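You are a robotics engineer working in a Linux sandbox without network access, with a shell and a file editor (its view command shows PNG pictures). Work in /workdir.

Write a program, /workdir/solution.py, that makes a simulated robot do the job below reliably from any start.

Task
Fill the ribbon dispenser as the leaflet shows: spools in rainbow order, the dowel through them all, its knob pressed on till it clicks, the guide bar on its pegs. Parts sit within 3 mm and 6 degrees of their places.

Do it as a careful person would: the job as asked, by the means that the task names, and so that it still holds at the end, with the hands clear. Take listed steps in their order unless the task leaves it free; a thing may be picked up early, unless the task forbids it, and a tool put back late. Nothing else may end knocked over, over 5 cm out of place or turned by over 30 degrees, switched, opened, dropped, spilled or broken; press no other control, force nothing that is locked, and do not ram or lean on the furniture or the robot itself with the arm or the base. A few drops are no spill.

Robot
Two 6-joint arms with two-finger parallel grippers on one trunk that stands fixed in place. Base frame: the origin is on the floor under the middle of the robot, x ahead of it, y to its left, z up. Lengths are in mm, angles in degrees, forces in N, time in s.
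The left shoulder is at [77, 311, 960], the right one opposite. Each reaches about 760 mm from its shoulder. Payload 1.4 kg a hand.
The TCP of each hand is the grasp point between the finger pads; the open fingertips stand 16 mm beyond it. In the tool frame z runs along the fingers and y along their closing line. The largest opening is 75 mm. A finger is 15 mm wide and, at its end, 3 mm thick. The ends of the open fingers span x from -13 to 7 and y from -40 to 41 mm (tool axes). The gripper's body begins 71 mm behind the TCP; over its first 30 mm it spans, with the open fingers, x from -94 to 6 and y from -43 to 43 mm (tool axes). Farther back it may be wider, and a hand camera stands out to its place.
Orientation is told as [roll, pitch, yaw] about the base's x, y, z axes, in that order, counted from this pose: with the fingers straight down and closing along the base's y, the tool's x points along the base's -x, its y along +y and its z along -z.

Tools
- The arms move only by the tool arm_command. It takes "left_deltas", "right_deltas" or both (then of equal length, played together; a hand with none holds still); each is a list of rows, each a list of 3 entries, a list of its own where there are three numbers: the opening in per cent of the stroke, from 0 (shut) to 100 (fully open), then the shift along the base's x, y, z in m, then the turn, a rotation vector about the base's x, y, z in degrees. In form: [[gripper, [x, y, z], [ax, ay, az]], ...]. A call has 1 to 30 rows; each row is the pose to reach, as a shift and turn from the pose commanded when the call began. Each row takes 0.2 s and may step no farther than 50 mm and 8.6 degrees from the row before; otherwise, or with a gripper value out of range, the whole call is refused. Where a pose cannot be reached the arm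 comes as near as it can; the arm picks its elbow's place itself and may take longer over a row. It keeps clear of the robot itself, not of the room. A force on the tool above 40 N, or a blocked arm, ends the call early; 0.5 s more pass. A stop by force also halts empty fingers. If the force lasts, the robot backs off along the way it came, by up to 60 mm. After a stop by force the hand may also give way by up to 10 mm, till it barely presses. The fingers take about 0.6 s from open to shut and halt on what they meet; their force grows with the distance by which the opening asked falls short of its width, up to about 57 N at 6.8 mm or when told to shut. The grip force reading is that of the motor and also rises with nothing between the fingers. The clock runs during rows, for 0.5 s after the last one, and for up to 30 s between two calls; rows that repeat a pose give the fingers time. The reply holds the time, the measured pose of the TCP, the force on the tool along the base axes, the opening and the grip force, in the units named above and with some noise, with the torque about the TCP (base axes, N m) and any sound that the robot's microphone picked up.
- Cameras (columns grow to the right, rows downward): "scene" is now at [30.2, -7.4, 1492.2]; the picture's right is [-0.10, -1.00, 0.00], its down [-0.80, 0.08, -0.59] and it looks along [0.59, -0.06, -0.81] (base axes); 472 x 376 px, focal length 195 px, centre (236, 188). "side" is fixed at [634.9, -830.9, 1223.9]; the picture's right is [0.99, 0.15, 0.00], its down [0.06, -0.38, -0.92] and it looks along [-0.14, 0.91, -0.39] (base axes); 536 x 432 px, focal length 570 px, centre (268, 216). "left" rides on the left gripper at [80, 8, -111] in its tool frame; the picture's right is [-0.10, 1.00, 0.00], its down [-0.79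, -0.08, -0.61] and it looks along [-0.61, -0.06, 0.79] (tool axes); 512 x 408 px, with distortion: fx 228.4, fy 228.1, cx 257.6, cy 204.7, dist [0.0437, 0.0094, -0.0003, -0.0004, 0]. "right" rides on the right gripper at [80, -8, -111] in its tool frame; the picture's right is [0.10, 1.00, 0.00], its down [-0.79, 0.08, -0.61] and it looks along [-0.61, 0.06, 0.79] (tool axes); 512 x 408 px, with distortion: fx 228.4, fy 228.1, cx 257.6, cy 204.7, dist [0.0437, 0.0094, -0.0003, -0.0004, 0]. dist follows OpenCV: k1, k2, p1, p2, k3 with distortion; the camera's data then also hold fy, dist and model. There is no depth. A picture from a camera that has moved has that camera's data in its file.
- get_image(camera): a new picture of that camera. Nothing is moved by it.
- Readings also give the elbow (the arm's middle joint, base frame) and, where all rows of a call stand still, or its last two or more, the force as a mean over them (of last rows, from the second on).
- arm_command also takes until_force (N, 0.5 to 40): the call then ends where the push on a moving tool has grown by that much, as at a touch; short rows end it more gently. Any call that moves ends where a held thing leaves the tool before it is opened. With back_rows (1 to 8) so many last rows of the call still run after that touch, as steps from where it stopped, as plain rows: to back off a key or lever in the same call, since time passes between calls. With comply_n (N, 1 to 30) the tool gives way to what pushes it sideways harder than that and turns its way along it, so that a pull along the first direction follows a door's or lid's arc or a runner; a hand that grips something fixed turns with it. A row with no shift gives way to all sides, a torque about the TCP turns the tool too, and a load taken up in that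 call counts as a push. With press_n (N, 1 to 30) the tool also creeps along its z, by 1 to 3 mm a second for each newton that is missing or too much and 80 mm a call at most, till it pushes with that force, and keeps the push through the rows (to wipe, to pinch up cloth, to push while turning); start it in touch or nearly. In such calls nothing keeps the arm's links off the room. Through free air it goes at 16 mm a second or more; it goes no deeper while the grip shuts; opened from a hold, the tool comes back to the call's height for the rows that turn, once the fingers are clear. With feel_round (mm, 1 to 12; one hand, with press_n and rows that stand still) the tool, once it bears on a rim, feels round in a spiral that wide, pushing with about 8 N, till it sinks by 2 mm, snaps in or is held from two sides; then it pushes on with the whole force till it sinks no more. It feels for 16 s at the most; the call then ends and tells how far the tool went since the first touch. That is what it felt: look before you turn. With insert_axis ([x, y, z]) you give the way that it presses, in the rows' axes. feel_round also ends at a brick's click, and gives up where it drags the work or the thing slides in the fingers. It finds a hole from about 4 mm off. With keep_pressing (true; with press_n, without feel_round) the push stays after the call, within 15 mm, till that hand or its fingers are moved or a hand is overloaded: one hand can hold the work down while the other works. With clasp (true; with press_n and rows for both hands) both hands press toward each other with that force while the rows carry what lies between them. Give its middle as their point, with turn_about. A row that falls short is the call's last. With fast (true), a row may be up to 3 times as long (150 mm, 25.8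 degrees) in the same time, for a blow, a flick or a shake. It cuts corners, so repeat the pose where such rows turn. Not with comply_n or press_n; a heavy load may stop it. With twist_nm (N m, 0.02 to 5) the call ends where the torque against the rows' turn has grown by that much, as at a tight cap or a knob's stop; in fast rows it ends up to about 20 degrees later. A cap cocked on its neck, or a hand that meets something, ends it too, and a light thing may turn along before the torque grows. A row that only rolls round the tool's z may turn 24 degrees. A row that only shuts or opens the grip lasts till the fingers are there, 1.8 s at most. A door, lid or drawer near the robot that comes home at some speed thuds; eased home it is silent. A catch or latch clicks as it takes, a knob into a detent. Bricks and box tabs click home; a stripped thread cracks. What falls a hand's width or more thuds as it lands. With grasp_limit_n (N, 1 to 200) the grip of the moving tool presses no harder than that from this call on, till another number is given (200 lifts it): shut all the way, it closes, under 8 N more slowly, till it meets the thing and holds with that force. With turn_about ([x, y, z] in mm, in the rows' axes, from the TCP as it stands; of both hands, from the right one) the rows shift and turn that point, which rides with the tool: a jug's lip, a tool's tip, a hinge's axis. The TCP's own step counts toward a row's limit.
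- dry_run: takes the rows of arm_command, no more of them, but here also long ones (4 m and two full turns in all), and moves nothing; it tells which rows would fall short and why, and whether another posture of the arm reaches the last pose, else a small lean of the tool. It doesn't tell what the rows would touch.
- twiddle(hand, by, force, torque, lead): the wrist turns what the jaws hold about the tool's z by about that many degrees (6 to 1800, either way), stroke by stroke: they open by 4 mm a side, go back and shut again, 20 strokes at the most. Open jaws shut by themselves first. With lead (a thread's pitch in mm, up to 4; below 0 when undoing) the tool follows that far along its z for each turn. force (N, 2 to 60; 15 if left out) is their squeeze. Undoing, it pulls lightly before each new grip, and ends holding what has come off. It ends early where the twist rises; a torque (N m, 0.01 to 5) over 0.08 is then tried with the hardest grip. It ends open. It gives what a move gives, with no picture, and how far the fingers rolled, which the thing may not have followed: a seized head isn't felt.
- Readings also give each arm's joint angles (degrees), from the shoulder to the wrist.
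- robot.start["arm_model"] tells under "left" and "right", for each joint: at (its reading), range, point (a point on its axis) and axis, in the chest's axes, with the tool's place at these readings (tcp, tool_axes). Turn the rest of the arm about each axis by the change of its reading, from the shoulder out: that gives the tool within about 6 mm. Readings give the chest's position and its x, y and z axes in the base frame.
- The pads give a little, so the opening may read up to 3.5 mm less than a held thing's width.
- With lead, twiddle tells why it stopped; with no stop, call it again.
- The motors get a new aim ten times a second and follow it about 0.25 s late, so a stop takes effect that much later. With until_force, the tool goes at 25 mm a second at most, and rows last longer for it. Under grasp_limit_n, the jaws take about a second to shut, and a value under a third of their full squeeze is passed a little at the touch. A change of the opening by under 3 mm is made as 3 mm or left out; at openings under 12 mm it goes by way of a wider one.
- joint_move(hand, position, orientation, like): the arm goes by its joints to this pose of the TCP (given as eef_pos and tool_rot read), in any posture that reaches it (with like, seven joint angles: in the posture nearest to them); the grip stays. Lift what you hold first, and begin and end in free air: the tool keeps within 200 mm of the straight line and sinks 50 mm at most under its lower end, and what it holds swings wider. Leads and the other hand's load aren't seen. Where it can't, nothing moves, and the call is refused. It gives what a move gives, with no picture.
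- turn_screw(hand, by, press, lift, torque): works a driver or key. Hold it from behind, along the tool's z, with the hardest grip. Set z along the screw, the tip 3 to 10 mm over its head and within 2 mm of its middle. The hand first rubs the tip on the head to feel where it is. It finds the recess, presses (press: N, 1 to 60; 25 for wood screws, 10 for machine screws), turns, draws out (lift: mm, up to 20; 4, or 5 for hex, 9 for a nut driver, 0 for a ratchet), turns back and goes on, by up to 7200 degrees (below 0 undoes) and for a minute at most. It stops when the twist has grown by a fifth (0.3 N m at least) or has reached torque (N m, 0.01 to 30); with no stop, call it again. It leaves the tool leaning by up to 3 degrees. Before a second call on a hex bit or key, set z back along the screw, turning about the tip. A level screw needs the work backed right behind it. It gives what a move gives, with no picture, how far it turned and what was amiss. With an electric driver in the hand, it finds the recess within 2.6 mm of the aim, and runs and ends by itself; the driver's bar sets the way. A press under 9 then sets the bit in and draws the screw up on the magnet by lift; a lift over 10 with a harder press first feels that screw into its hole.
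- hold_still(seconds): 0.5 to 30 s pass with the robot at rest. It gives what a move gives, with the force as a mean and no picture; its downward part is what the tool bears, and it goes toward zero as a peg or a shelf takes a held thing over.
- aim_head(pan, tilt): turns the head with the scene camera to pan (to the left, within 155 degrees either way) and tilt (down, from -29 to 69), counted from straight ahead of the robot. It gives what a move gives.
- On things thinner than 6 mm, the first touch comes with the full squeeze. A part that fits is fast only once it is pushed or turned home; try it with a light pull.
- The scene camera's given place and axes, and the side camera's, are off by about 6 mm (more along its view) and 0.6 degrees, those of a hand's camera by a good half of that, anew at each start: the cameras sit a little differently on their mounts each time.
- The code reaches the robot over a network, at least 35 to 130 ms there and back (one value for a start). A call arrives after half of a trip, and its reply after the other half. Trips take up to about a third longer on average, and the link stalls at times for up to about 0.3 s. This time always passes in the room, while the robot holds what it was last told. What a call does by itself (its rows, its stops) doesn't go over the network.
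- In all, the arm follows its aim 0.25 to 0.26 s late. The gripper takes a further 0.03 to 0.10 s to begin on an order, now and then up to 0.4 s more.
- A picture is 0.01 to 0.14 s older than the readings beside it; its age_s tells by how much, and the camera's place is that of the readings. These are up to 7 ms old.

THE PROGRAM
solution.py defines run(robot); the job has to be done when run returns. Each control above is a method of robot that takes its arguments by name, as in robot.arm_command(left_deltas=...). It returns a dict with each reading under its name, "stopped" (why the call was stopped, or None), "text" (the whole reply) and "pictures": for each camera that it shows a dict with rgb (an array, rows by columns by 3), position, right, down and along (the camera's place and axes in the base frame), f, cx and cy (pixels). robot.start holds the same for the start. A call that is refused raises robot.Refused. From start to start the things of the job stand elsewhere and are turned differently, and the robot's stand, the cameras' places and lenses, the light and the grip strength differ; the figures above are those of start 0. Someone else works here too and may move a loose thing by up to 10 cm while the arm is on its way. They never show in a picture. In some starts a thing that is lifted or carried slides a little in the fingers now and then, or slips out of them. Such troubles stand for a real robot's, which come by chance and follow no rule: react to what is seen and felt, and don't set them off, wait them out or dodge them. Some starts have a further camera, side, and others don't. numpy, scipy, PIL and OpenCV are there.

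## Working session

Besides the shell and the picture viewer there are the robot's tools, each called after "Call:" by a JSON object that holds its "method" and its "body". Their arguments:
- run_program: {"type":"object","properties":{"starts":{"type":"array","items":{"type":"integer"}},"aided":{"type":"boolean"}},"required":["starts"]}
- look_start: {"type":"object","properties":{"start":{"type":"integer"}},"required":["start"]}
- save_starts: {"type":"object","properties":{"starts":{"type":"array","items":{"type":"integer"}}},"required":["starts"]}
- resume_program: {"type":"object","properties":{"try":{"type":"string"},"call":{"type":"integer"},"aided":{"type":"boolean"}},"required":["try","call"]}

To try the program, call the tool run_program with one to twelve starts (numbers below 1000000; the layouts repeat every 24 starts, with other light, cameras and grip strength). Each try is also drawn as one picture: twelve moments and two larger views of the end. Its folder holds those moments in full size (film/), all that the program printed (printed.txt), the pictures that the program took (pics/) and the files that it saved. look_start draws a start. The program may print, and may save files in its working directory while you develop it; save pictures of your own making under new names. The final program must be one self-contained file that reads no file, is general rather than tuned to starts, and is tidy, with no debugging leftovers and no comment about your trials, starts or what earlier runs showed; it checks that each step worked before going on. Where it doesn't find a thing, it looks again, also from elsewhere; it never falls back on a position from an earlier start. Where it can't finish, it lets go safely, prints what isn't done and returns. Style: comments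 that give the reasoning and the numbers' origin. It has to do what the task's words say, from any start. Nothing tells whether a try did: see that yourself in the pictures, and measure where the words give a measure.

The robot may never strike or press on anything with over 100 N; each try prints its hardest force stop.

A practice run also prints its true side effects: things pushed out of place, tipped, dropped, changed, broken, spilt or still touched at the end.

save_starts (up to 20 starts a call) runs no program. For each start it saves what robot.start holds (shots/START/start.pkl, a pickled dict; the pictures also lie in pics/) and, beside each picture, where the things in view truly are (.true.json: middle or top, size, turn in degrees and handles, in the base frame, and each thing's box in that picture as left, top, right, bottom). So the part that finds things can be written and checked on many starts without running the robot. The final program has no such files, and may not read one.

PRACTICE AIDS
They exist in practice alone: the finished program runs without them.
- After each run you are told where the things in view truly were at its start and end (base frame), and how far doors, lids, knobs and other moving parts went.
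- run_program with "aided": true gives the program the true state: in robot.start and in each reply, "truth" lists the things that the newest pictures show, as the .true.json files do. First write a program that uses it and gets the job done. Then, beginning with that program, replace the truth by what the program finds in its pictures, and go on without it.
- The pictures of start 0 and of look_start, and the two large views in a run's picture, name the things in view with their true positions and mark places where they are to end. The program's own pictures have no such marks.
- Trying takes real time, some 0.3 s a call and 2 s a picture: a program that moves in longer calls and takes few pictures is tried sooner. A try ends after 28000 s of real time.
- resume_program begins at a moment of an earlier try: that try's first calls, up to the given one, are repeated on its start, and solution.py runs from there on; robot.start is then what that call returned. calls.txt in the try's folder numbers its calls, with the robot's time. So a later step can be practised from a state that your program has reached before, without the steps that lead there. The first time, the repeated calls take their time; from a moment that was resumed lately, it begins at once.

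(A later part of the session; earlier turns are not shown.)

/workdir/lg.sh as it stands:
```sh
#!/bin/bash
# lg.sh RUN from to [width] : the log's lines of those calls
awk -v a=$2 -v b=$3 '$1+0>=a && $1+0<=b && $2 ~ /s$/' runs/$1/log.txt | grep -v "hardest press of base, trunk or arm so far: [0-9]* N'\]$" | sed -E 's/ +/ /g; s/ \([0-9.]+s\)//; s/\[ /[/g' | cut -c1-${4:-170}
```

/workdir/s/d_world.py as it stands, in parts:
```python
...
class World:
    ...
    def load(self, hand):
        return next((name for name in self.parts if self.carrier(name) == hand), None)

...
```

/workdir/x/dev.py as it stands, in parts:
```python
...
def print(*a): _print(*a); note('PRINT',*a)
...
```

View /workdir/pics/g.png

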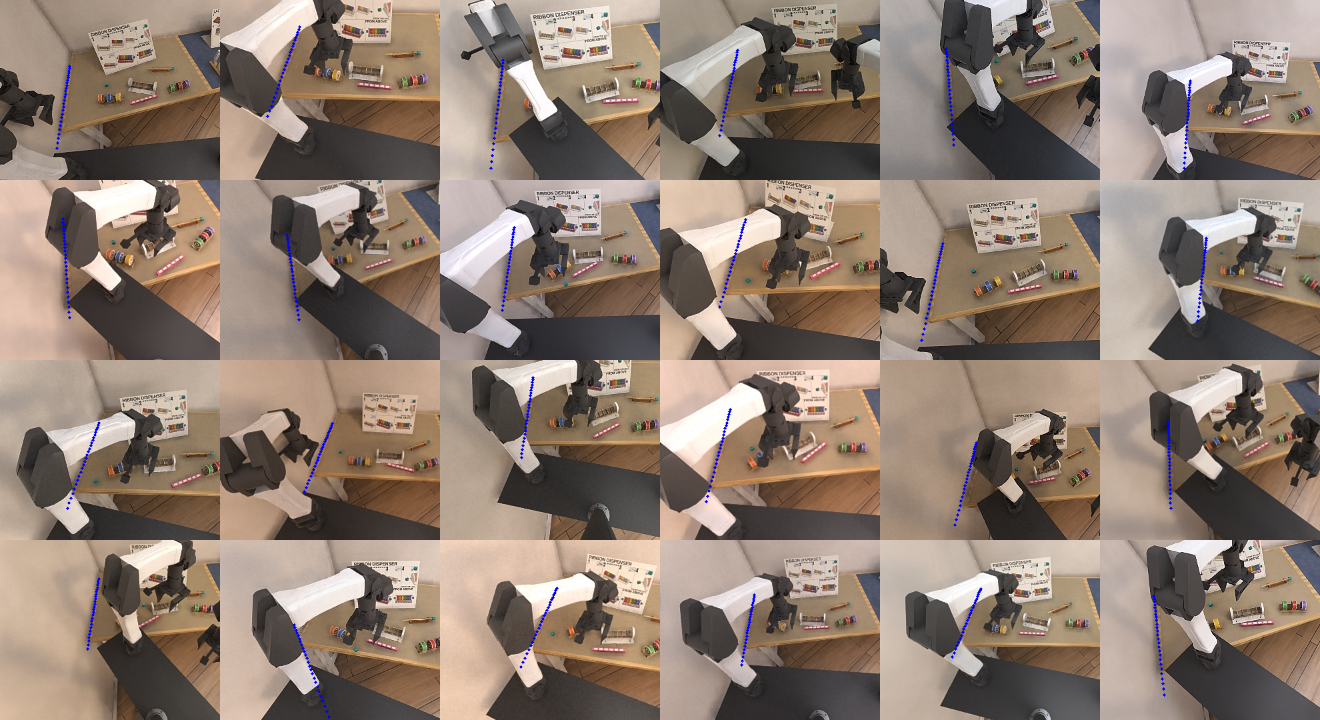

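```bash
cd /workdir; python3 -c "
import pickle,numpy as np
u,e=pickle.load(open('walls.pkl','rb'))[2]; print(np.array([-48,616,0])@u-e,np.array([-63,603,0])@u-e)"; grep -n -E "PRINT|REPLY" runs/016_start8/log.txt | cut -c1-120 | head -8; ./lg.sh 016_start8 46 78 | grep -v -E "viewpoint|search|park|fetch"; echo; ./lg.sh 016_start8 116 147 | grep -v -E "viewpoint|search|park|fetch"
```

```text
49.15175811594321 43.620655257292185
86: 66   154s PRINT yellow: the yellow was not seen where it was expected
117: 88   201s PRINT green: the green was not seen where it was expected
185:134   291s PRINT dowel: the right hand was held up 36 mm short
194:136   294s PRINT dowel: the dowel was not seen where it was expected
200:138   301s PRINT dowel: no grasp for the dowel
209:140   306s PRINT dowel: no grasp for the dowel
218:141   306s PRINT dowel: no grasp for the dowel
227:143   309s PRINT dowel: no grasp for the dowel
 46 114s slide l err [1.4 -0. -2.1] 0.3° F [1. -0.6 -0.4]
 47 116s slide l err [0.4 -0.3 2.8] 0.3° F [-0.7 -0.8 2.8]
 47 116s let_go left 59.5
 48 117s set_grip l 59.5 -> 59.4
 50 119s look#18 l ('orange',) cra 0.73/226, red 0.68/22, ora 0.64/45, yel 0.76/76, gre 0.56/63, pur 0.59/29, bar 0.55/144
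 50 119s close_on left yellow 54
 50 119s approach left yellow
 52 128s look#19 l ('yellow',) cra 0.58/135, red 0.80/20, yel 0.74/87 !18, blu 0.82/180 !20, bar 0.83/103, kno 0.92/26
 53 131s slide l err [-0.6 -1.5 -0.2] 0.2° F [-0.3 0.6 0.7]
 54 131s look#20 l ('yellow',) cra 0.51/128, red 0.76/17, blu 0.83/179, bar 0.86/94, kno 0.90/10 MISS yellow
 55 135s slide l err [0.1 -0.8 0.5] 0.3° F [-1. 0.5 0.8]
 56 137s set_grip l 0 -> 53.0
 57 139s seat_for yellow held [-0.7 -0. 6.4] axis [0.87 0. -0.5 ] seat [-14. 11. 37.]
 57 139s approach left cradle
 59 142s look#21 l ('cradle',) cra 0.83/169, red 0.77/31, ora 0.92/53, yel 0.52/143, bar 0.66/133, dow 0.64/28
 59 142s seat_for yellow held [-1. 0. 6.1] axis [0.86 -0. -0.5 ] seat [-14. 11. 37.]
 60 145s slide l err [-0.1 -0.8 -0.8] 0.1° F [2.3 -1.4 0. ]
 61 145s look#22 l ('cradle', 'yellow') cra 0.95/105 !25, bar 0.54/127 MISS yellow
 62 148s slide l err [0.1 0.9 -1.9] 0.3° F [1.3 -0.8 0.2]
 63 150s slide l err [-0.5 0.5 -0.3] 0.2° F [0.3 0. 0. ]
 63 150s let_go left 60.0
 64 151s set_grip l 60.0 -> 59.8
 66 154s look#23 l ('yellow',) cra 0.75/186, ora 0.51/41, gre 0.63/67, pur 0.67/18, bar 0.52/132 !16, dow 0.57/21 MISS yellow
 66 154s PRINT yellow: the yellow was not seen where it was expected
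 66 154s inspect yellow
 68 160s look#24 l ('yellow',) cra 0.79/242, red 0.89/74, ora 0.71/104, yel 0.69/77, gre 0.73/102, bar 0.95/181 !15, dow 0.77/83
 70 172s close_on right green 54
 70 172s approach right green
 73 177s look#25 r ('green',) cra 0.54/41, gre 0.89/38, blu 0.90/68, pur 0.74/141, dow 0.86/59
 74 180s slide r err [-0.4 -0. -0.7] 0.4° F [0. -0.4 0.2]
 75 180s look#26 r ('green',) dow 0.90/52 MISS green
 76 182s slide r err [-1.8 -1. -2.3] 0.5° F [0.3 -0.1 1. ]
 77 185s shake r dq [-0.06 0.2 -0.32 0.47 -0.18 -0.24] [-0.2 -0.2 -0.3]
 78 186s set_grip r 0 -> 53.0

116 259s set_grip r 0 -> 53.0
117 261s seat_for purple held [-2.1 0. 6. ] axis [-0.99 0. 0.17] seat [70. 11. 45.]
117 261s approach right cradle
119 264s look#38 r ('cradle',) cra 0.90/145, red 0.93/27, ora 1.00/19, blu 0.81/48, pur 0.93/152, bar 0.92/133, dow 0.83/35, kno 1.00/25
119 264s seat_for purple held [-2.3 0.1 6.4] axis [-0.98 0.01 0.18] seat [70. 11. 45.]
120 267s slide r err [0.1 0.2 0.3] 0.4° F [-1.6 -0.5 -0.4]
121 267s look#39 r ('cradle', 'purple') cra 0.95/108, red 0.73/22, ora 0.75/36, gre 0.75/20, pur 0.96/105, bar 0.92/78, dow 0.86/37, kno 1.00/11
122 270s slide r err [-0.5 -0.9 -3.5] 0.3° F [1. 1.1 0.3]
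123 272s slide r err [-0.2 -1.5 -0.6] 0.3° F [-0.7 -1. -0.4]
123 272s let_go right 60.0
124 273s set_grip r 60.0 -> 59.8
126 275s look#40 r ('purple',) cra 0.93/146, red 0.79/28, ora 0.88/34, yel 0.77/31, gre 0.83/36, blu 0.72/39, pur 1.00/27, bar 0.90/52, dow 0.85/41
126 275s inspect green
128 279s look#41 r ('green',) cra 0.97/136, red 0.90/40, ora 0.84/32, yel 0.93/54, gre 0.80/79 !16, blu 0.80/118, pur 0.89/46, bar 0.80/142
128 279s CHECKPOINT spools
128 279s close_on right dowel 22
128 279s approach right dowel
130 286s look#42 r ('dowel',) dow 0.92/130
131 288s slide r err [0.3 2.6 -0.8] 0.1° F [-1.8 -0.1 0.4]
132 288s look#43 r ('dowel',) dow 0.90/111
134 291s PRINT dowel: the right hand was held up 36 mm short
134 291s close_on right dowel 22
134 291s approach right dowel
136 294s look#44 r ('dowel',) MISS dowel m:dowel1
136 294s PRINT dowel: the dowel was not seen where it was expected
138 301s look#45 r ('dowel',) cra 0.83/54, bar 0.88/24, dow 0.94/128
138 301s PRINT dowel: no grasp for the dowel
138 301s inspect dowel
140 306s look#46 r ('dowel',) dow 0.94/158
140 306s PRINT dowel: no grasp for the dowel
140 306s inspect dowel
141 306s look#47 r ('dowel',) dow 0.95/154
141 306s PRINT dowel: no grasp for the dowel
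141 306s inspect dowel
143 309s look#48 r ('dowel',) dow 0.95/154
143 309s PRINT dowel: no grasp for the dowel
143 309s inspect dowel
144 309s look#49 r ('dowel',) dow 0.95/157
144 309s PRINT dowel: no grasp for the dowel
144 309s inspect dowel
145 309s look#50 r ('dowel',) dow 0.95/155
145 309s PRINT dowel: no grasp for the dowel
145 309s PRINT dowel: given up
147 317s PRINT Not done: dowel, knob, bar
147 317s CHECKPOINT end
```

```bash
cd /workdir; ls; wc -l s/*; cat s/a_base.py s/e_rig.py
```

```text
armfit.py
ba.pkl
ba.py
ba2.pkl
build.py
cams.pkl
core.py
crop.py
dev.py
devmodels.py
ed.py
fake.py
kin0.py
layouts.pkl
lg.sh
mkcp.py
mont.py
old
pics
plan.py
res.py
rp.py
runs
s
shots
solution.py
src
start0
t.py
t2.py
t3.py
tab.py
top.py
v.py
walls.pkl
x
   186 s/a_base.py
   243 s/b_shapes.py
   128 s/c_picture.py
   466 s/d_world.py
   115 s/e_rig.py
   164 s/f_room.py
   187 s/g_grasps.py
   350 s/h_hands.py
   471 s/i_job.py
    13 s/z_run.py
  2323 total
"""Fill the ribbon dispenser: six spools, the dowel, its knob and the guide bar.

The arms' readings are off by millimetres and degrees, while the fits are about a millimetre wide.
So the program matches solid models of the parts to the hand cameras' pictures, and one Kalman
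filter holds the places of the parts together with the errors of both arms. Every move is planned
in that filter's frame, and every step is looked at before the next begins.

Lengths are in mm and angles in degrees; a pose is a 4 x 4 matrix, and most functions take stacks.
"""
import contextlib
import copy
import functools
import itertools

import cv2
import numpy as np
from scipy.linalg import expm, logm
from scipy.spatial import ConvexHull
from scipy.spatial.transform import Rotation

X, Y, Z = np.eye(3)
TABLE_Z = 740.0


class Failed(Exception):
    """A step did not work; the message says what was seen or felt."""


# ---------------------------------------------------------------------------------------- poses

def norm(v):
    return np.linalg.norm(v, axis=-1)


def unit(v):
    return np.asarray(v, float) / (norm(v)[..., None] + 1e-12)


def pose(rotation=np.eye(3), place=(0, 0, 0)):
    place = np.asarray(place, float)
    T = np.zeros(np.broadcast_shapes(rotation.shape[:-2], place.shape[:-1]) + (4, 4))
    T[..., :3, :3], T[..., :3, 3], T[..., 3, 3] = rotation, place, 1
    return T


def shift(place):
    return pose(place=place)


def turn(vector, place=(0, 0, 0)):
    """The pose of a rotation vector."""
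    vector = np.asarray(vector, float)
    matrix = Rotation.from_rotvec(vector.reshape(-1, 3), degrees=True).as_matrix()
    return pose(matrix.reshape(vector.shape + (3,)), place)


def turns(axis, angles):
    return turn(np.multiply.outer(np.asarray(angles, float), axis))


def turn_of(T):
    vector = Rotation.from_matrix(T[..., :3, :3].reshape(-1, 3, 3)).as_rotvec(degrees=True)
    return vector.reshape(T.shape[:-2] + (3,))


def twist(six):
    """The pose of six numbers: a shift and a rotation vector."""
    return turn(six[..., 3:], six[..., :3])


def twist_of(T):
    return np.concatenate([T[..., :3, 3], turn_of(T)], -1)


def inv(T):
    back = np.swapaxes(T[..., :3, :3], -1, -2)
    return pose(back, -(back @ T[..., :3, 3:])[..., 0])


def apply(T, points):
    points = np.asarray(points, float)
    if points.ndim == 1:
        return T[..., :3, :3] @ points + T[..., :3, 3]
    return points @ np.swapaxes(T[..., :3, :3], -1, -2) + T[..., None, :3, 3]


def moved(T, by):
    """T shifted along the axes of the frame that it is given in."""
    return shift(by) @ T


def line(start, end, count):
    """Poses on the straight way from one pose to another."""
    return start @ twist(np.linspace(0, 1, count)[:, None] * twist_of(inv(start) @ end))


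def arc(start, end, count):
    """Poses on the way from one pose to another about a fixed pivot."""
    motion = logm(inv(start) @ end).real
    return start @ np.array([expm(share * motion) for share in np.linspace(0, 1, count)])


def angle(a, b):
    return np.degrees(np.arccos(np.clip((unit(a) * unit(b)).sum(-1), -1, 1)))


# ----------------------------------------------------------------------------------------- arms
# The chain of robot.start["arm_model"] with all joints at zero, without its idle third joint.

SIDE = {'left': 1.0, 'right': -1.0}
OTHER = {'left': 'right', 'right': 'left'}
FOOT = {hand: np.array([60, 300 * side, 960]) for hand, side in SIDE.items()}
JOINT_POINTS = np.array([[0, 0, 0], [20, 0, 0], [20, 0, 264], [-40, 0, 509], [-40, 0, 583], [-40, 0, 583.0]])
WRIST = np.array([-44, 0, -166.3])  # where the last two axes meet, in the tool frame
LOW = np.array([-148, -88, 16, -88, 2, -118.0])  # below 16 degrees the elbow is stretched straight
HIGH = np.array([173, 118, 175, 88, 178, 118.0])
FINGERS_DOWN = pose(np.diag([-1.0, 1.0, -1.0]))
# The hand cameras' given places and axes (right, down, along), in the tool frame.
LENS = {hand: turn(5.6 * side * Z, [80.3, 8 * side, -111.1]) @ turn(-37.75 * Y) @ turn(90 * Z) for hand, side in SIDE.items()}
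# Friction holds each joint so many degrees behind its command (measured by moving to and fro).
LAG = np.array([0.22, 0.38, 0.25, 0.22, 0.3, 0.22])
# A joint's torque for each degree that it is held off its command (N m), from the readings under a push.
STIFFNESS = np.radians([80, 80, 80, 10, 10, 10])


def joint_axes(hand):
    return np.array([-SIDE[hand] * Z, Y, Y, Y, -SIDE[hand] * X, Y])


def links(hand, q):
    """How far each of the six links has moved from its place at zero."""
    steps = turn(q[..., None] * joint_axes(hand))
    points = FOOT[hand] + JOINT_POINTS
    steps[..., :3, 3] = points - (steps[..., :3, :3] @ points[..., None])[..., 0]
    return np.stack(list(itertools.accumulate(np.moveaxis(steps, -3, 0), np.matmul)), -3)


def tool_at(hand, q):
    at_zero = turn(SIDE[hand] * 90 * X, FOOT[hand] + JOINT_POINTS[5]) @ shift(-WRIST)
    return links(hand, q)[..., 5, :, :] @ at_zero


def joint_places(hand, moves):
    return (moves[..., :3, :3] @ (FOOT[hand] + JOINT_POINTS)[..., None])[..., 0] + moves[..., :3, 3]


def joints_at(hand, T):
    """The joint angles for a pose, elbow up. Beyond its reach the elbow falls below its range."""
    side, x, z = SIDE[hand], T[..., :3, 0], T[..., :3, 2]
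    wrist = apply(T, WRIST) - FOOT[hand]
    out = unit(wrist * [1, 1, 0])
    pitch = np.arctan2((z * out).sum(-1), z[..., 2]) % (2 * np.pi)
    far, high = (wrist * out).sum(-1) - 20 - 74 * np.sin(pitch), wrist[..., 2] - 74 * np.cos(pitch)
    upper, fore, crook, span = 264.0, np.hypot(245, 60), np.arctan2(60, 245), np.hypot(far, high)
    elbow = np.arccos(np.clip((span ** 2 - upper ** 2 - fore ** 2) / (2 * upper * fore), -1, 1))
    shoulder = np.arctan2(far, high) - np.arctan2(fore * np.sin(elbow), upper + fore * np.cos(elbow))
    unrolled = out * np.cos(pitch)[..., None] - Z * np.sin(pitch)[..., None]
    q = np.degrees(np.stack([
        -side * np.arctan2(out[..., 1], out[..., 0]), shoulder, elbow + crook, pitch - shoulder - elbow - crook,
        np.arccos(np.clip(-side * (z * np.cross(Z, out)).sum(-1), -1, 1)),
        -side * np.arctan2((np.cross(unrolled, x) * z).sum(-1), (unrolled * x).sum(-1))], -1))
    q[..., 2] -= np.maximum(span - upper - fore, 0)
    return q


def leeway(q):
    """Degrees to the nearest joint limit. The elbow's count a third: near the stretch they are worth
    little reach. The wrist's last two axes fall in line at the ends of the fifth joint's range."""
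    return (np.minimum(q - LOW, HIGH - q) * [1, 1, 0.33, 1, 0.5, 1]).min(-1)


def torques(hand, moves, point, force):
    """The torque on each joint (N m) of a force at a point."""
    axes = (moves[..., :3, :3] @ joint_axes(hand)[..., None])[..., 0]
    return (np.cross(point[..., None, :] - joint_places(hand, moves), force / 1000) * axes).sum(-1)


def joint_loads(hand, q):
    """Gravity's torque on each joint, from rough masses at the elbow, the wrist and the gripper."""
    moves = links(hand, q)
    places = joint_places(hand, moves)
    gripper = apply(moves[..., 5, :, :], FOOT[hand] + JOINT_POINTS[5] + [9, -66 * SIDE[hand], 0])
    return sum(torques(hand, moves, place, -9.81 * kg * Z) * (np.arange(6) < joints)
               for place, kg, joints in ((places[..., 2, :], 1.3, 2), (places[..., 3, :], 1.15, 3), (gripper, 0.9, 6)))


# ------------------------------------------------------------------------------------------ rig

# Each kind of part's weight (N), from how far it pulls the arm down, and its centre of mass.
WEIGHTS = {'spool': (0.25, (0, 0, 0)), 'dowel': (0.15, (-60, 0, 0)), 'knob': (0.07, (0, 0, 0)), 'bar': (0.3, (0, 0, 0))}


class Rig:
    """The robot's calls. Paths are given as joint readings; every reply goes into the world."""

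    def __init__(self, robot):
        self.robot, self.reply = robot, robot.start
        self.aim = {hand: self.reading(hand) for hand in SIDE}  # the commanded pose, which no reply tells
        self.adrift = dict.fromkeys(SIDE, 0)  # after a stop the aim is a guess, till so many free moves have told it
        self.grip = {hand: STROKE for hand in SIDE}
        self.heard = ''
        self.world = World(self.aim)
        self.pictures = {hand: Picture(hand, robot.start['pictures'][hand]) for hand in SIDE}

    def reading(self, hand):
        rotation = Rotation.from_euler('xyz', self.reply[hand + '_tool_rot'], degrees=True).as_matrix()
        return pose(rotation, self.reply[hand + '_eef_pos']) @ FINGERS_DOWN

    def force(self, hand):
        return np.array(self.reply.get(hand + '_mean force', self.reply[hand + '_wrist_force']))

    def effort(self, hand, q, point, force):
        """How far the joints' commands have to lie beyond q for a force at a point of the tool's frame."""
        true = q + self.world.joint_errors(hand, q, 0, self.world.x)
        return torques(hand, links(hand, true), apply(tool_at(hand, true), point), force[..., None, :]) / STIFFNESS

    def bearing(self, hand, q):
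        """The commands that hold the joints at q against the weight of the load."""
        name = self.world.load(hand)
        if not name:
            return q
        weight, centre = WEIGHTS[kind(name)]
        return q + self.effort(hand, q, apply(self.world.between(hand, name), centre), weight * Z)

    def ways(self, hand, path):
        """Which way each joint goes at each row; a turn back by less than a quarter degree counts in part."""
        steps = np.diff(path, axis=0, prepend=[self.world.q[hand]]) / 0.12
        return np.array(list(itertools.accumulate(steps, lambda way, step: np.clip(way + step, -1, 1), initial=self.world.way[hand]))[1:])

    def command(self, aims, ways):
        """One call. For each hand that takes part: a stack of poses, and the way its joints go last."""
        count, rows = max(map(len, aims.values())), {}
        for hand, poses in aims.items():
            poses = poses[np.minimum(np.arange(count), len(poses) - 1)]
            shifts, spins = (poses - self.aim[hand])[:, :3, 3] / 1000, turn_of(poses @ inv(self.aim[hand]))
            rows[hand + '_deltas'] = [[100 * self.grip[hand] / STROKE, a.tolist(), b.tolist()] for a, b in zip(shifts, spins)]
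        try:
            self.reply = self.robot.arm_command(**rows)
        except self.robot.Refused as refusal:
            raise Failed(f'a move was refused: {refusal}') from None
        for hand in SIDE:
            self.world.arm_moved(hand, joints_at(hand, self.reading(hand)), ways.get(hand, self.world.way[hand]))
            self.world.opening[hand] = self.reply[hand + '_opening']
        self.heard += self.reply.get('heard', '')
        # A row that falls short ends the call like a stop, but is told under a key of its own.
        stopped = self.reply['stopped'] or next((why for key, why in self.reply.items() if 'out of reach' in key), None)
        for hand, poses in aims.items():
            self.aim[hand] = poses[-1]
            if stopped:
                self.guess_aim(hand)
                self.adrift[hand] = 3
        return stopped

    def guess_aim(self, hand):
        """Right to a millimetre after a move through free air, and to some ten after a stop."""
        self.aim[hand] = tool_at(hand, self.bearing(hand, self.world.q[hand]) + LAG * self.world.way[hand])

    def follow(self, hand, path):
        """Leads a hand along a path. Returns why it was stopped, if it was."""
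        while len(path):
            # A call has 30 rows at most, and beyond a quarter turn their rotation vectors spread apart.
            within = np.cumprod(norm(turn_of(inv(self.aim[hand]) @ tool_at(hand, path[:29]))) < 90).sum()
            part, path = np.split(path, [max(within, 1)])
            ways = self.ways(hand, part)
            commands = tool_at(hand, self.bearing(hand, part) + LAG * ways)
            before = self.world.q[hand]
            stopped = self.command({hand: commands[[*range(len(part)), -1]]}, {hand: ways[-1]})
            if stopped:
                return stopped
            if self.adrift[hand] and norm(self.world.q[hand] - before) > 5:
                self.guess_aim(hand)
                self.adrift[hand] -= 1
        return None

    def shake(self, hand, q):
        """A shiver that dies away leaves each joint in the middle of its friction's dead band."""
        swings = np.outer([1, -0.9, 0.8, -0.7, 0.6, -0.5, 0.45, -0.4, 0.35, -0.3, 0.2, -0.1, 0, 0], [0.6, 0.8, -1.2, 1, 0.8, 0.8])
        return self.command({hand: tool_at(hand, self.bearing(hand, q) + swings[2:])}, {hand: np.zeros(6)})

    def press(self, rests, forces):
        """The hands push with these forces, one a row, while they are where the readings `rests` put them. The soft
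        joints need the command some 5 mm further on for each newton, and turned by a degree."""
        return self.command({hand: tool_at(hand, rest + self.effort(hand, rest, 0 * Z, forces[hand])) for hand, rest in rests.items()}, {})

    def relax(self, hand):
        """Takes the command back to where the arm is, so that it presses no more."""
        start = joints_at(hand, self.aim[hand])
        path = paced(hand, np.linspace(start, self.bearing(hand, self.world.q[hand]), 20), 25, 4)
        self.command({hand: tool_at(hand, path)}, {hand: np.zeros(6)})
        self.adrift[hand] = 3

    def set_grip(self, hand, opening):
        self.grip[hand] = min(opening, STROKE)
        self.command({hand: self.aim[hand][None]}, {})
        return self.world.opening[hand]

    def picture(self, hand):
        self.pictures[hand] = Picture(hand, self.robot.get_image(camera=hand)['pictures'][hand])
        return self.pictures[hand]
```

```bash
cd /workdir; cat s/f_room.py s/g_grasps.py
```

```text
# ----------------------------------------------------------------------------------------- room

ARM_RADIUS = 45.0
# The robot keeps clear of itself by a coarser model: it refuses rows that bring the grippers within 20 mm.
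MARGINS = {'platform': 5, 'left': 22, 'right': 22}
# An idle hand waits in front of its own shoulder, well above the table.
PARKED = {hand: joints_at(hand, moved(FINGERS_DOWN, [230, 335 * side, 1020])) for hand, side in SIDE.items()}


def arm_balls(hand, q):
    """Balls along the upper arm and the forearm."""
    places = joint_places(hand, links(hand, q))
    centres = [places[..., i, :] + t * (places[..., i + 1, :] - places[..., i, :])
               for i, steps in ((1, (0.3, 0.55, 0.8)), (2, (0, 0.25, 0.5, 0.75)), (3, (0, 1))) for t in steps]
    return np.stack(centres, -2)


def paced(hand, path, mm=38.0, degrees=7.0):
    """Rows along a finely sampled path, evenly fast but for a soft start and end."""
    poses = tool_at(hand, path)
    steps = np.maximum(norm(np.diff(poses[:, :3, 3], axis=0)) / mm, norm(turn_of(inv(poses[:-1]) @ poses[1:])) / degrees)
    along = np.r_[0, np.cumsum(steps + 1e-9)]
    count = int(np.ceil(along[-1] + 1)) if along[-1] > 1 else 1
    pace = np.minimum(np.minimum(np.arange(count) + 1, count - np.arange(count)), 2)
    return np.transpose([np.interp(along[-1] * np.cumsum(pace) / pace.sum(), along, joint) for joint in path.T])


class Room:
    """What the hands may not touch, and ways around it."""

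    def __init__(self, world):
        self.world = world
        # The room's walls, the leaflet and other people's things have no model. The hands keep to the
        # convex space around what is surely free: where they began, the front of the robot well above
        # the table, and the space around the parts, which widens upward as the leaflet leans back.
        began = np.vstack([apply(world.tool(hand), gripper_balls(STROKE)[:, :3]) for hand in SIDE])
        own = [(x, y, z) for x, z in ((-150, TABLE_Z), (480, TABLE_Z + 190)) for y in (-380, 380)]
        self.free, self.walls, self.admitted = np.vstack([began, own]), None, {}
        self.ground = np.zeros((0, 2))  # where parts have stood; the table between them is known to be there
        self.widen(began, 30, 30)

    def widen(self, points, low=50, high=150):
        ring = turns(Z, range(0, 360, 45))[:, :3, 0]
        more = [(points[:, None] + low * ring - 20 * Z).reshape(-1, 3), (points[:, None] + high * ring + 180 * Z).reshape(-1, 3)]
        corners = np.vstack([self.free, *more])
        hull = ConvexHull(np.vstack([corners, corners * [1, 1, 0] + 2000 * Z]))
        self.free, self.walls = hull.points[hull.vertices], np.unique(hull.equations.round(4), axis=0)

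    def supposing(self, name, state):
        """This room with an arm at other readings, or with a part at another pose on the table."""
        room = copy.copy(self)
        room.world, room.admitted = self.world.fork(), dict(self.admitted)
        if name in SIDE:
            room.world.q[name] = state
        else:
            room.world.put(name, 'table', state, spread(1, 1))
            room.admit(name)
        return room

    def admit(self, name):
        """There is room around a part, and for the dowel and the knob to come at the cradle's ends."""
        T, corners = self.world.pose(name), SHAPES[name].corners
        if norm(T[:3, 3] - self.admitted.get(name, 0)) > 15:
            self.admitted[name] = T[:3, 3]
            box = list(itertools.product(*zip(corners.min(0), corners.max(0))))
            self.widen(apply(T, box + [(340, 11, 37), (200, 50, 37), (-230, 50, 37)] * (name == 'cradle')))
            self.ground = np.vstack([self.ground, apply(T, box)[:, :2]])

    def inland(self, points):
        """How far points lie within the known part of the table."""
        borders = ConvexHull(self.ground).equations
        return -(points[..., :2] @ borders[:, :2].T + borders[:, 2]).max(-1)

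    def spacing(self, name, T, ignore=()):
        """How far a part would be from the other things on the table, at each of a stack of poses."""
        points, own = apply(T, SHAPES[name].skin[::2]), (name, *SIDE, *ignore)
        return np.min([shape.distance(apply(inv(place), points), 80).min(-1) for key, (shape, place) in self.world.scene().items()
                       if key not in own and self.world.carrier(key) not in own], 0)

    def balls(self, hand, T, opening, load):
        """Centres and radii that cover a gripper and its load, given as (name, pose in the tool's frame)."""
        balls = gripper_balls(opening)
        if load:
            corners = apply(load[1], SHAPES[load[0]].skin)
            balls = np.vstack([balls, np.c_[corners, np.zeros(len(corners))]])
        return apply(T, balls[:, :3]), balls[:, 3]

    def held(self, hand):
        name = self.world.load(hand)
        return name and (name, self.world.between(hand, name))

    def clearance(self, hand, T, opening, load=None, ignore=(), enough=30.0):
        """The least distance from anything, for each of a stack of tool poses; told up to `enough`."""
        world, other = self.world, OTHER[hand]
        centres, radii = self.balls(hand, T, opening, load)
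        outer = np.flatnonzero(radii + (np.arange(len(radii)) % 16 == 0))
        walls = -(centres[:, outer] @ self.walls[:, :3].T + self.walls[:, 3]).max(-1)
        gaps = [centres[..., 2] - radii - TABLE_Z, walls - radii[outer] + 20]
        low, high = (centres - radii[:, None]).min(1) - enough, (centres + radii[:, None]).max(1) + enough
        for name, (shape, place) in world.scene().items():
            corners = apply(place, shape.corners)
            margin = MARGINS.get(name, 0)
            near = ((low < corners.max(0) + margin) & (high > corners.min(0) - margin)).all(1)
            if near.any() and name not in (hand, *ignore) and world.carrier(name) not in (hand, *ignore):
                gaps.append(np.full((len(T), 1), enough))
                gap = shape.distance(apply(inv(place), centres[near]), enough + radii + margin) - radii
                gaps[-1][near, 0] = gap.min(1) - margin
        # Where an arm reaches across, its elbow comes down to the edge of the platform.
        arm, thick = arm_balls(hand, joints_at(hand, T)), ARM_RADIUS + 10
        gaps.append(PLATFORM.distance(arm, enough + thick + 10) - thick - 10)
        if other not in ignore:
            gaps.append(world.gripper(other).distance(apply(inv(world.tool(other)), arm), enough + thick) - thick)
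            for centre in arm_balls(other, world.q[other]):
                gaps += [norm(centres[:, outer] - centre) - radii[outer] - thick, norm(arm - centre) - ARM_RADIUS - thick]
        return np.minimum(np.min([gap.min(-1) for gap in gaps], 0), enough)

    def clearance_at(self, hand, q, ignore=()):
        return self.clearance(hand, self.world.tool(hand, q=q), self.world.opening[hand], self.held(hand), ignore)

    def route(self, hand, goal):
        """A path to the readings `goal`: straight in the joints, or by way of higher places, or of such that
        a random search finds."""
        world, start = self.world, self.world.q[hand]
        ends = self.clearance_at(hand, np.array([start, goal]))

        def raised(q, by):
            T = world.tool(hand, q=q)
            return np.clip(world.readings_for(hand, moved(T, by * Z + unit(FOOT[hand] - T[:3, 3]) * [by / 3, by / 3, 0])), LOW, HIGH)

        def rated(first, last, via=None):
            stops = np.array([start, first, (first + last) / 2 if via is None else via, last, goal])
            path = np.vstack([np.linspace(a, b, int(np.abs(b - a).max() / 2) + 2) for a, b in zip(stops, stops[1:])])
            # A path needs 20 mm of room, but near its ends no more than they have.
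            places = tool_at(hand, path)[:, :3, 3]
            need = np.minimum(20, np.min([ends[i] - 2 + 0.3 * norm(places - places[i]) for i in (0, -1)], 0))
            lack = np.maximum(need - self.clearance_at(hand, path), 0)
            return lack.max() + 0.05 * lack.sum(), lack.max(), stops, path

        best = rated(start, goal)
        lifts = [(30, 30), (70, 0), (0, 70), (70, 70), (140, 140), (30, 30), (100, 100)]
        for i in range(150):
            if best[1] <= i / 25:
                break
            if i < len(lifts):
                trial = rated(raised(start, lifts[i][0]), raised(goal, lifts[i][1]), PARKED[hand] if i > 4 else None)
            else:
                change = world.random.normal(0, world.random.choice([4, 10, 25]), (3, 6)) * (world.random.random((3, 1)) < 0.6)
                trial = rated(*np.clip(best[2][[1, 3, 2]] + change, LOW, HIGH))
            best = min(best, trial, key=lambda rating: rating[0])
        if best[1] > 12:
            raise Failed(f'the {hand} hand has no free way')
        return paced(hand, best[3])

    def views(self, hand, target, near, far):
        """Postures in which the target stands in the part of the picture that the fingers leave clear."""
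        world, count = self.world, 12000
        aside = world.random.uniform([-0.5, -0.35, 1], [-0.1, 0.35, 1], (count, 3))
        sight = LENS[hand][:3, 3] + unit(aside) * world.random.uniform(near, far, (count, 1))
        T = pose(Rotation.random(count, world.random).as_matrix(), target) @ shift(-sight)
        T = T[(T[:, 2, 2] < 0.1) & (leeway(joints_at(hand, T)) > 3)]
        q = world.readings_for(hand, T)
        return q[leeway(q) > 3][:500]


# --------------------------------------------------------------------------------------- grasps

def product(*stacks):
    """All products of one pose from each stack."""
    return functools.reduce(lambda a, b: (a[:, None] @ b).reshape(-1, 4, 4), (np.reshape(stack, (-1, 4, 4)) for stack in stacks))


class Grasps:
    """Ways to hold a part that is so wide between the pads: tool poses in its frame, each with a cost."""

    def __init__(self, width, poses, costs):
        self.width, self.poses, self.costs = width, poses, costs


def pinches(width, places, leans, pads, cost=0.0):
    """Closing along y on these places, leaning toward x, with these spots (x, z) of the pads.
    A grip near the fingertips costs, as it leaves less room for a slip."""
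    poses = product(shift(places), turns(Y, leans), FLIPS, FINGERS_DOWN, shift([(-x, 0, -z) for x, z in pads]))
    return Grasps(width, poses, cost + np.resize([0.06 * max(z - 7, 0) for _, z in pads], len(poses)))


PRESS = 20.0  # N; the knob clicks at 15 to 17
FLIPS, SPINS = turns(Z, [0, 180]), turns(X, np.arange(0, 360, 7.5))
# The turns that leave a part's look and fit unchanged, in its own frame.
SYMMETRY = {'spool': product(SPINS, FLIPS), 'dowel': SPINS, 'knob': SPINS, 'bar': FLIPS}
# A spool is taken across its diameter and near the fingertips, where they are narrower than it is.
# The dowel is taken by its head or its shaft, the knob best from behind.
GRASPS = {'spool': [pinches(54, [(0, 0, 0)], range(0, 61, 10), [(-2, 7), (-5, 7), (-2, 10), (-5, 10)])],
          'dowel': [pinches(22, [(2, 0, 0)], range(-60, 61, 10), [(-3, 7), (-3, 10)]),
                    pinches(10, [(x, 0, 0) for x in (-62, -85, -110)], range(-45, 46, 15), [(-3, 8), (-3, 11)], 0.2)],
          'knob': [pinches(22, [(-3, 0, 0)], [*range(-90, -50, 10), *np.arange(-52.5, -29, 2.5)], [(-3, 8)]),
                   pinches(22, [(0, 0, 0)], range(-15, 76, 15), [(-3, 8)], 0.5)],
          'bar': [pinches(16, [(x, 0, 3) for x in (0, 20, 40)], range(-50, 51, 5), [(-3, 9)])]}
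LIFT = [(shift(12 * Z), [])]  # out of its bed
DETOUR = 3.0  # the cost of a grasp after which the part has to be put down and taken anew
BERTH = Shape().box('white', (-150, 150), (-55, 55), (0, 70))  # the cradle with fingers at both ends of the dowel


class Planner:
    """Rates ways to take and to set down a part. A rating of 1 is at ease, and 0 only just possible."""

    def __init__(self, room):
        self.room, self.world = room, room.world

    def rate(self, hand, T, stages, ignore, ease=0, push=0 * Z):
        """T holds the candidates. A stage is a motion in the base frame, a way back along the fingers,
        the opening, and what may be touched. At T the hand may have to push with some force."""
        shape, T = T.shape[:-2], T.reshape(-1, 4, 4)
        q = joints_at(hand, T)
        effort = torques(hand, links(hand, q), T[:, :3, 3], push) / STIFFNESS
        left = np.flatnonzero((T[:, 2, 2] < 0.3) & (leeway(q) > -8))
        rating = np.zeros(len(T))
        if len(left):
            rating[left] = np.minimum(1, (leeway(self.world.readings_for(hand, T[left]) + effort[left]) - 2 + ease) / 10)
            left = left[rating[left] > 0]
        for motion, back, opening, touched in stages:
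            if not len(left):
                break
            poses = motion @ T[left] @ shift(-back * Z)
            rating[left] = np.minimum(rating[left], (leeway(self.world.readings_for(hand, poses)) - 2 + ease) / 10)
            poses, left = poses[rating[left] > 0], left[rating[left] > 0]
            if len(left):
                gap = self.room.clearance(hand, poses, min(opening, STROKE), None, (*touched, *ignore), 6.0)
                rating[left] = np.minimum(rating[left], (gap - 0.8 + ease) / 5)
                left = left[rating[left] > 0]
        # Of about equally easy poses, the one nearest to upright is best, or the one that a push bends least.
        cost = 0.03 * norm(effort) if push.any() else 0.3 * (1 + T[:, 2, 2])
        return np.where(rating > 0, np.sqrt(np.abs(rating)) - cost, -np.inf).reshape(shape)

    def takings(self, hand, name, grasps, ignore, then=LIFT, push=0 * Z):
        """For each grasp its best rating, and the tool's pose in the part's frame for that.
        `then` holds the motions that follow, each with what else may be touched."""
        turned, width = SYMMETRY[kind(name)] @ grasps.poses[:, None], grasps.width
        stages = [(np.eye(4), back, width + 6, []) for back in (0, 20, 50)]
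        stages += [(motion, 0, width, [name, *touched]) for motion, touched in [(np.eye(4), []), *then]]
        ratings = self.rate(hand, self.world.pose(name) @ turned, stages, ignore, 0, push)
        return ratings.max(1), turned[np.arange(len(turned)), ratings.argmax(1)]

    @staticmethod
    def leaving(name, width, coming):
        """The stages of bringing a part by way of some offsets, and of letting it go."""
        return ([(np.eye(4), back, width + 5, [name]) for back in (0, 20, 45)] +
                [(shift(by), 0, width, [name]) for by in (0 * Z, *coming)])

    def settings(self, hand, name, grasps, ignore, ease=0):
        """For each grasp its best rating, and for that the part's pose in the cradle's frame when it is let go."""
        cradle, seats, costs = self.world.pose('cradle'), HOMES[name] @ SYMMETRY[kind(name)], 0
        if name in RAINBOW:  # where the lower finger would meet the cradle, a spool may be let go a little early
            seats, costs = product(shift(np.outer([1, 5, 9], Z)), seats), np.repeat([0, 0.15, 0.3], len(seats))
        T = cradle @ seats @ grasps.poses[:, None]
        coming = [(-40, 0, 25), (-26, 0, 0)] if name == 'knob' else [(0, 0, 20), (0, 0, 60)]
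        if name == 'dowel':
            short = self.shortfall(grasps)
            T, costs = moved(T, (short[:, None] * cradle[:3, 0])[:, None]), 0.5 * (short > 0)[:, None]
            coming = [(225 - short.min(), 0, up) for up in (40, 0)]
        stages = self.leaving(name, grasps.width, coming @ cradle[:3, :3].T)
        ratings = self.rate(hand, T, stages, ignore, ease, PRESS * cradle[:3, 0] * (name == 'knob')) - costs
        return ratings.max(1), seats[ratings.argmax(1)]

    @staticmethod
    def shortfall(grasps):
        """How far from home the dowel is when the fingers that hold it come within 4 mm of the end plate."""
        balls = gripper_balls(grasps.width)
        points = apply(grasps.poses, balls[:, :3])
        ahead = np.where(norm(points[..., 1:]) - balls[:, 3] < 34, balls[:, 3] - points[..., 0], -np.inf)
        return np.maximum(0, ahead.max(1) - 10 + 4)

    def present_grasp(self, hand):
        """The pads give, so the opening reads 1.2 mm less than the width of what they hold."""
        return Grasps(round(self.world.opening[hand] + 1.2), self.world.between(self.world.load(hand), hand)[None], 0)

    def best_grasp(self, name, putters):
        """The rating, hand, width and tool pose for taking a part that one of the putters is to put in."""
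        options = []
        for hand, grasps in itertools.product(SIDE, GRASPS[kind(name)]):
            takings, poses = self.takings(hand, name, grasps, [OTHER[hand]])
            ratings = takings - DETOUR
            if hand in putters and takings.max() > -np.inf:
                ratings = np.maximum(ratings, np.minimum(takings, self.settings(hand, name, grasps, [OTHER[hand]])[0]))
            ratings = ratings - grasps.costs
            options.append((ratings.max(), hand, grasps.width, poses[ratings.argmax()]))
        return max(options, key=lambda option: option[0])

    def spots(self, name, berths):
        """Places where a part can lie for a while, with their costs: the empty beds, and the table between
        the parts. They keep off the cradle, also at the poses `berths` that it is going to take."""
        room, random, corners = self.room, self.world.random, SHAPES[name].corners
        places = [T[None] for bed, T in self.world.beds.items() if kind(bed) == kind(name)]
        costs = [np.zeros(len(places))]
        for lie, (rotation, *_) in list(enumerate(LIES[kind(name)]))[name in BEDS:]:
            rest = turn(rotation, (TABLE_Z - apply(turn(rotation), corners)[:, 2].min()) * Z)
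            where = np.c_[random.uniform(room.ground.min(0), room.ground.max(0), (1500, 2)), np.zeros(1500)]
            T = turn(random.uniform(0, 360, (1500, 1)) * Z, where) @ rest
            T = T[room.inland(apply(T, corners)).min(1) > 0][:300]
            gaps = [BERTH.distance(apply(inv(berth) @ T, SHAPES[name].skin[::2])).min(1) for berth in berths]
            places.append(T)
            costs.append(0.1 + 0.2 * lie + np.maximum(30 - np.min([room.spacing(name, T), *gaps], 0), 0) ** 2 / 900)
        places, costs = np.vstack(places), np.concatenate(costs)
        usable = (costs < 1.2) & (self.room.spacing(name, places, [bed + ' bed' for bed in BEDS]) > 8)
        return places[usable], costs[usable]

    def resting_place(self, hand, putters, berths):
        """Where a hand can put its load down so that it can best be taken again."""
        name, grasp = self.world.load(hand), self.present_grasp(hand)
        places, costs = self.spots(name, [self.world.pose('cradle'), *berths])
        places = places[:, None] @ SYMMETRY[kind(name)]
        ratings = self.rate(hand, places @ grasp.poses[0], self.leaving(name, grasp.width, [40 * Z]), [OTHER[hand]], 1)
        places, ratings = places[np.arange(len(places)), ratings.argmax(1)], np.minimum(ratings.max(1), 0.8)
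        best, value, order = None, -np.inf, np.argsort(costs - ratings + self.world.random.uniform(0, 0.15, len(costs)))
        for i in [*order[:6], *self.world.random.permutation(order[ratings[order] > -np.inf])[:14]]:
            if ratings[i] - costs[i] > value + 0.5:
                again = Planner(self.room.supposing(name, places[i])).best_grasp(name, putters)[0]
                best, value = max((best, value), (places[i], min(ratings[i], max(again, -2 * DETOUR)) - costs[i]), key=lambda pair: pair[1])
        if best is None:
            raise Failed(f'no place to put the {name} down')
        return best

    def pressing(self):
        """The hand that is to press the knob on, and the cradle's pose at which the other can hold against it.

        Where an arm can't reach, or would bend too far, the cradle is swung about a point on the dowel's line.
        That pulls the dowel's head only sideways, so the dowel stays in."""
        cradle = self.world.pose('cradle')
        swings = [(0, cradle)]
        for pivot, degrees in itertools.product((-400, -200, -100, 0, 200, 400), range(-55, 56, 10)):
            T = cradle @ turn(degrees * Z, [pivot, BORE[1], 0]) @ shift([-pivot, -BORE[1], 0])
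            way = arc(cradle, T, 8)
            if self.room.inland(T[:3, 3]) > 5 and self.room.spacing('cradle', way, ['bar']).min() > 10:
                swings.append((0.06 + 0.0006 * (norm((T - cradle)[:3, 3]) + abs(degrees)) + 0.04 * self.bar_in_way(way), T))
        best = -np.inf, None, None
        for cost, T in sorted(swings, key=lambda swing: swing[0]):
            if best[0] >= 0.23 - cost:  # a rating of 0.23 is ample: the joints then give by 130 mm at most
                break
            planner, ignore = Planner(self.room.supposing('cradle', T)), ['bar'] if cost else []
            for hand in SIDE:
                rating = planner.takings(OTHER[hand], 'dowel', GRASPS['dowel'][0], [hand, *ignore], [], -PRESS * T[:3, 0])[0].max()
                if rating - cost > best[0]:
                    rating = min(rating, 0.23, planner.settings(hand, 'knob', GRASPS['knob'][0], [OTHER[hand], *ignore])[0].max())
                    best = max(best, (rating - cost, hand, T), key=lambda option: option[0])
        if not best[1]:
            raise Failed('the hands can not reach both ends of the dowel')
        return best[1:]

    def bar_in_way(self, way):
        """Whether the cradle would come within 12 mm of the loose bar on a way."""
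        world = self.world
        return world.knows('bar') and SHAPES['cradle'].distance(apply(inv(way) @ world.pose('bar'), SHAPES['bar'].skin)).min() < 12
```

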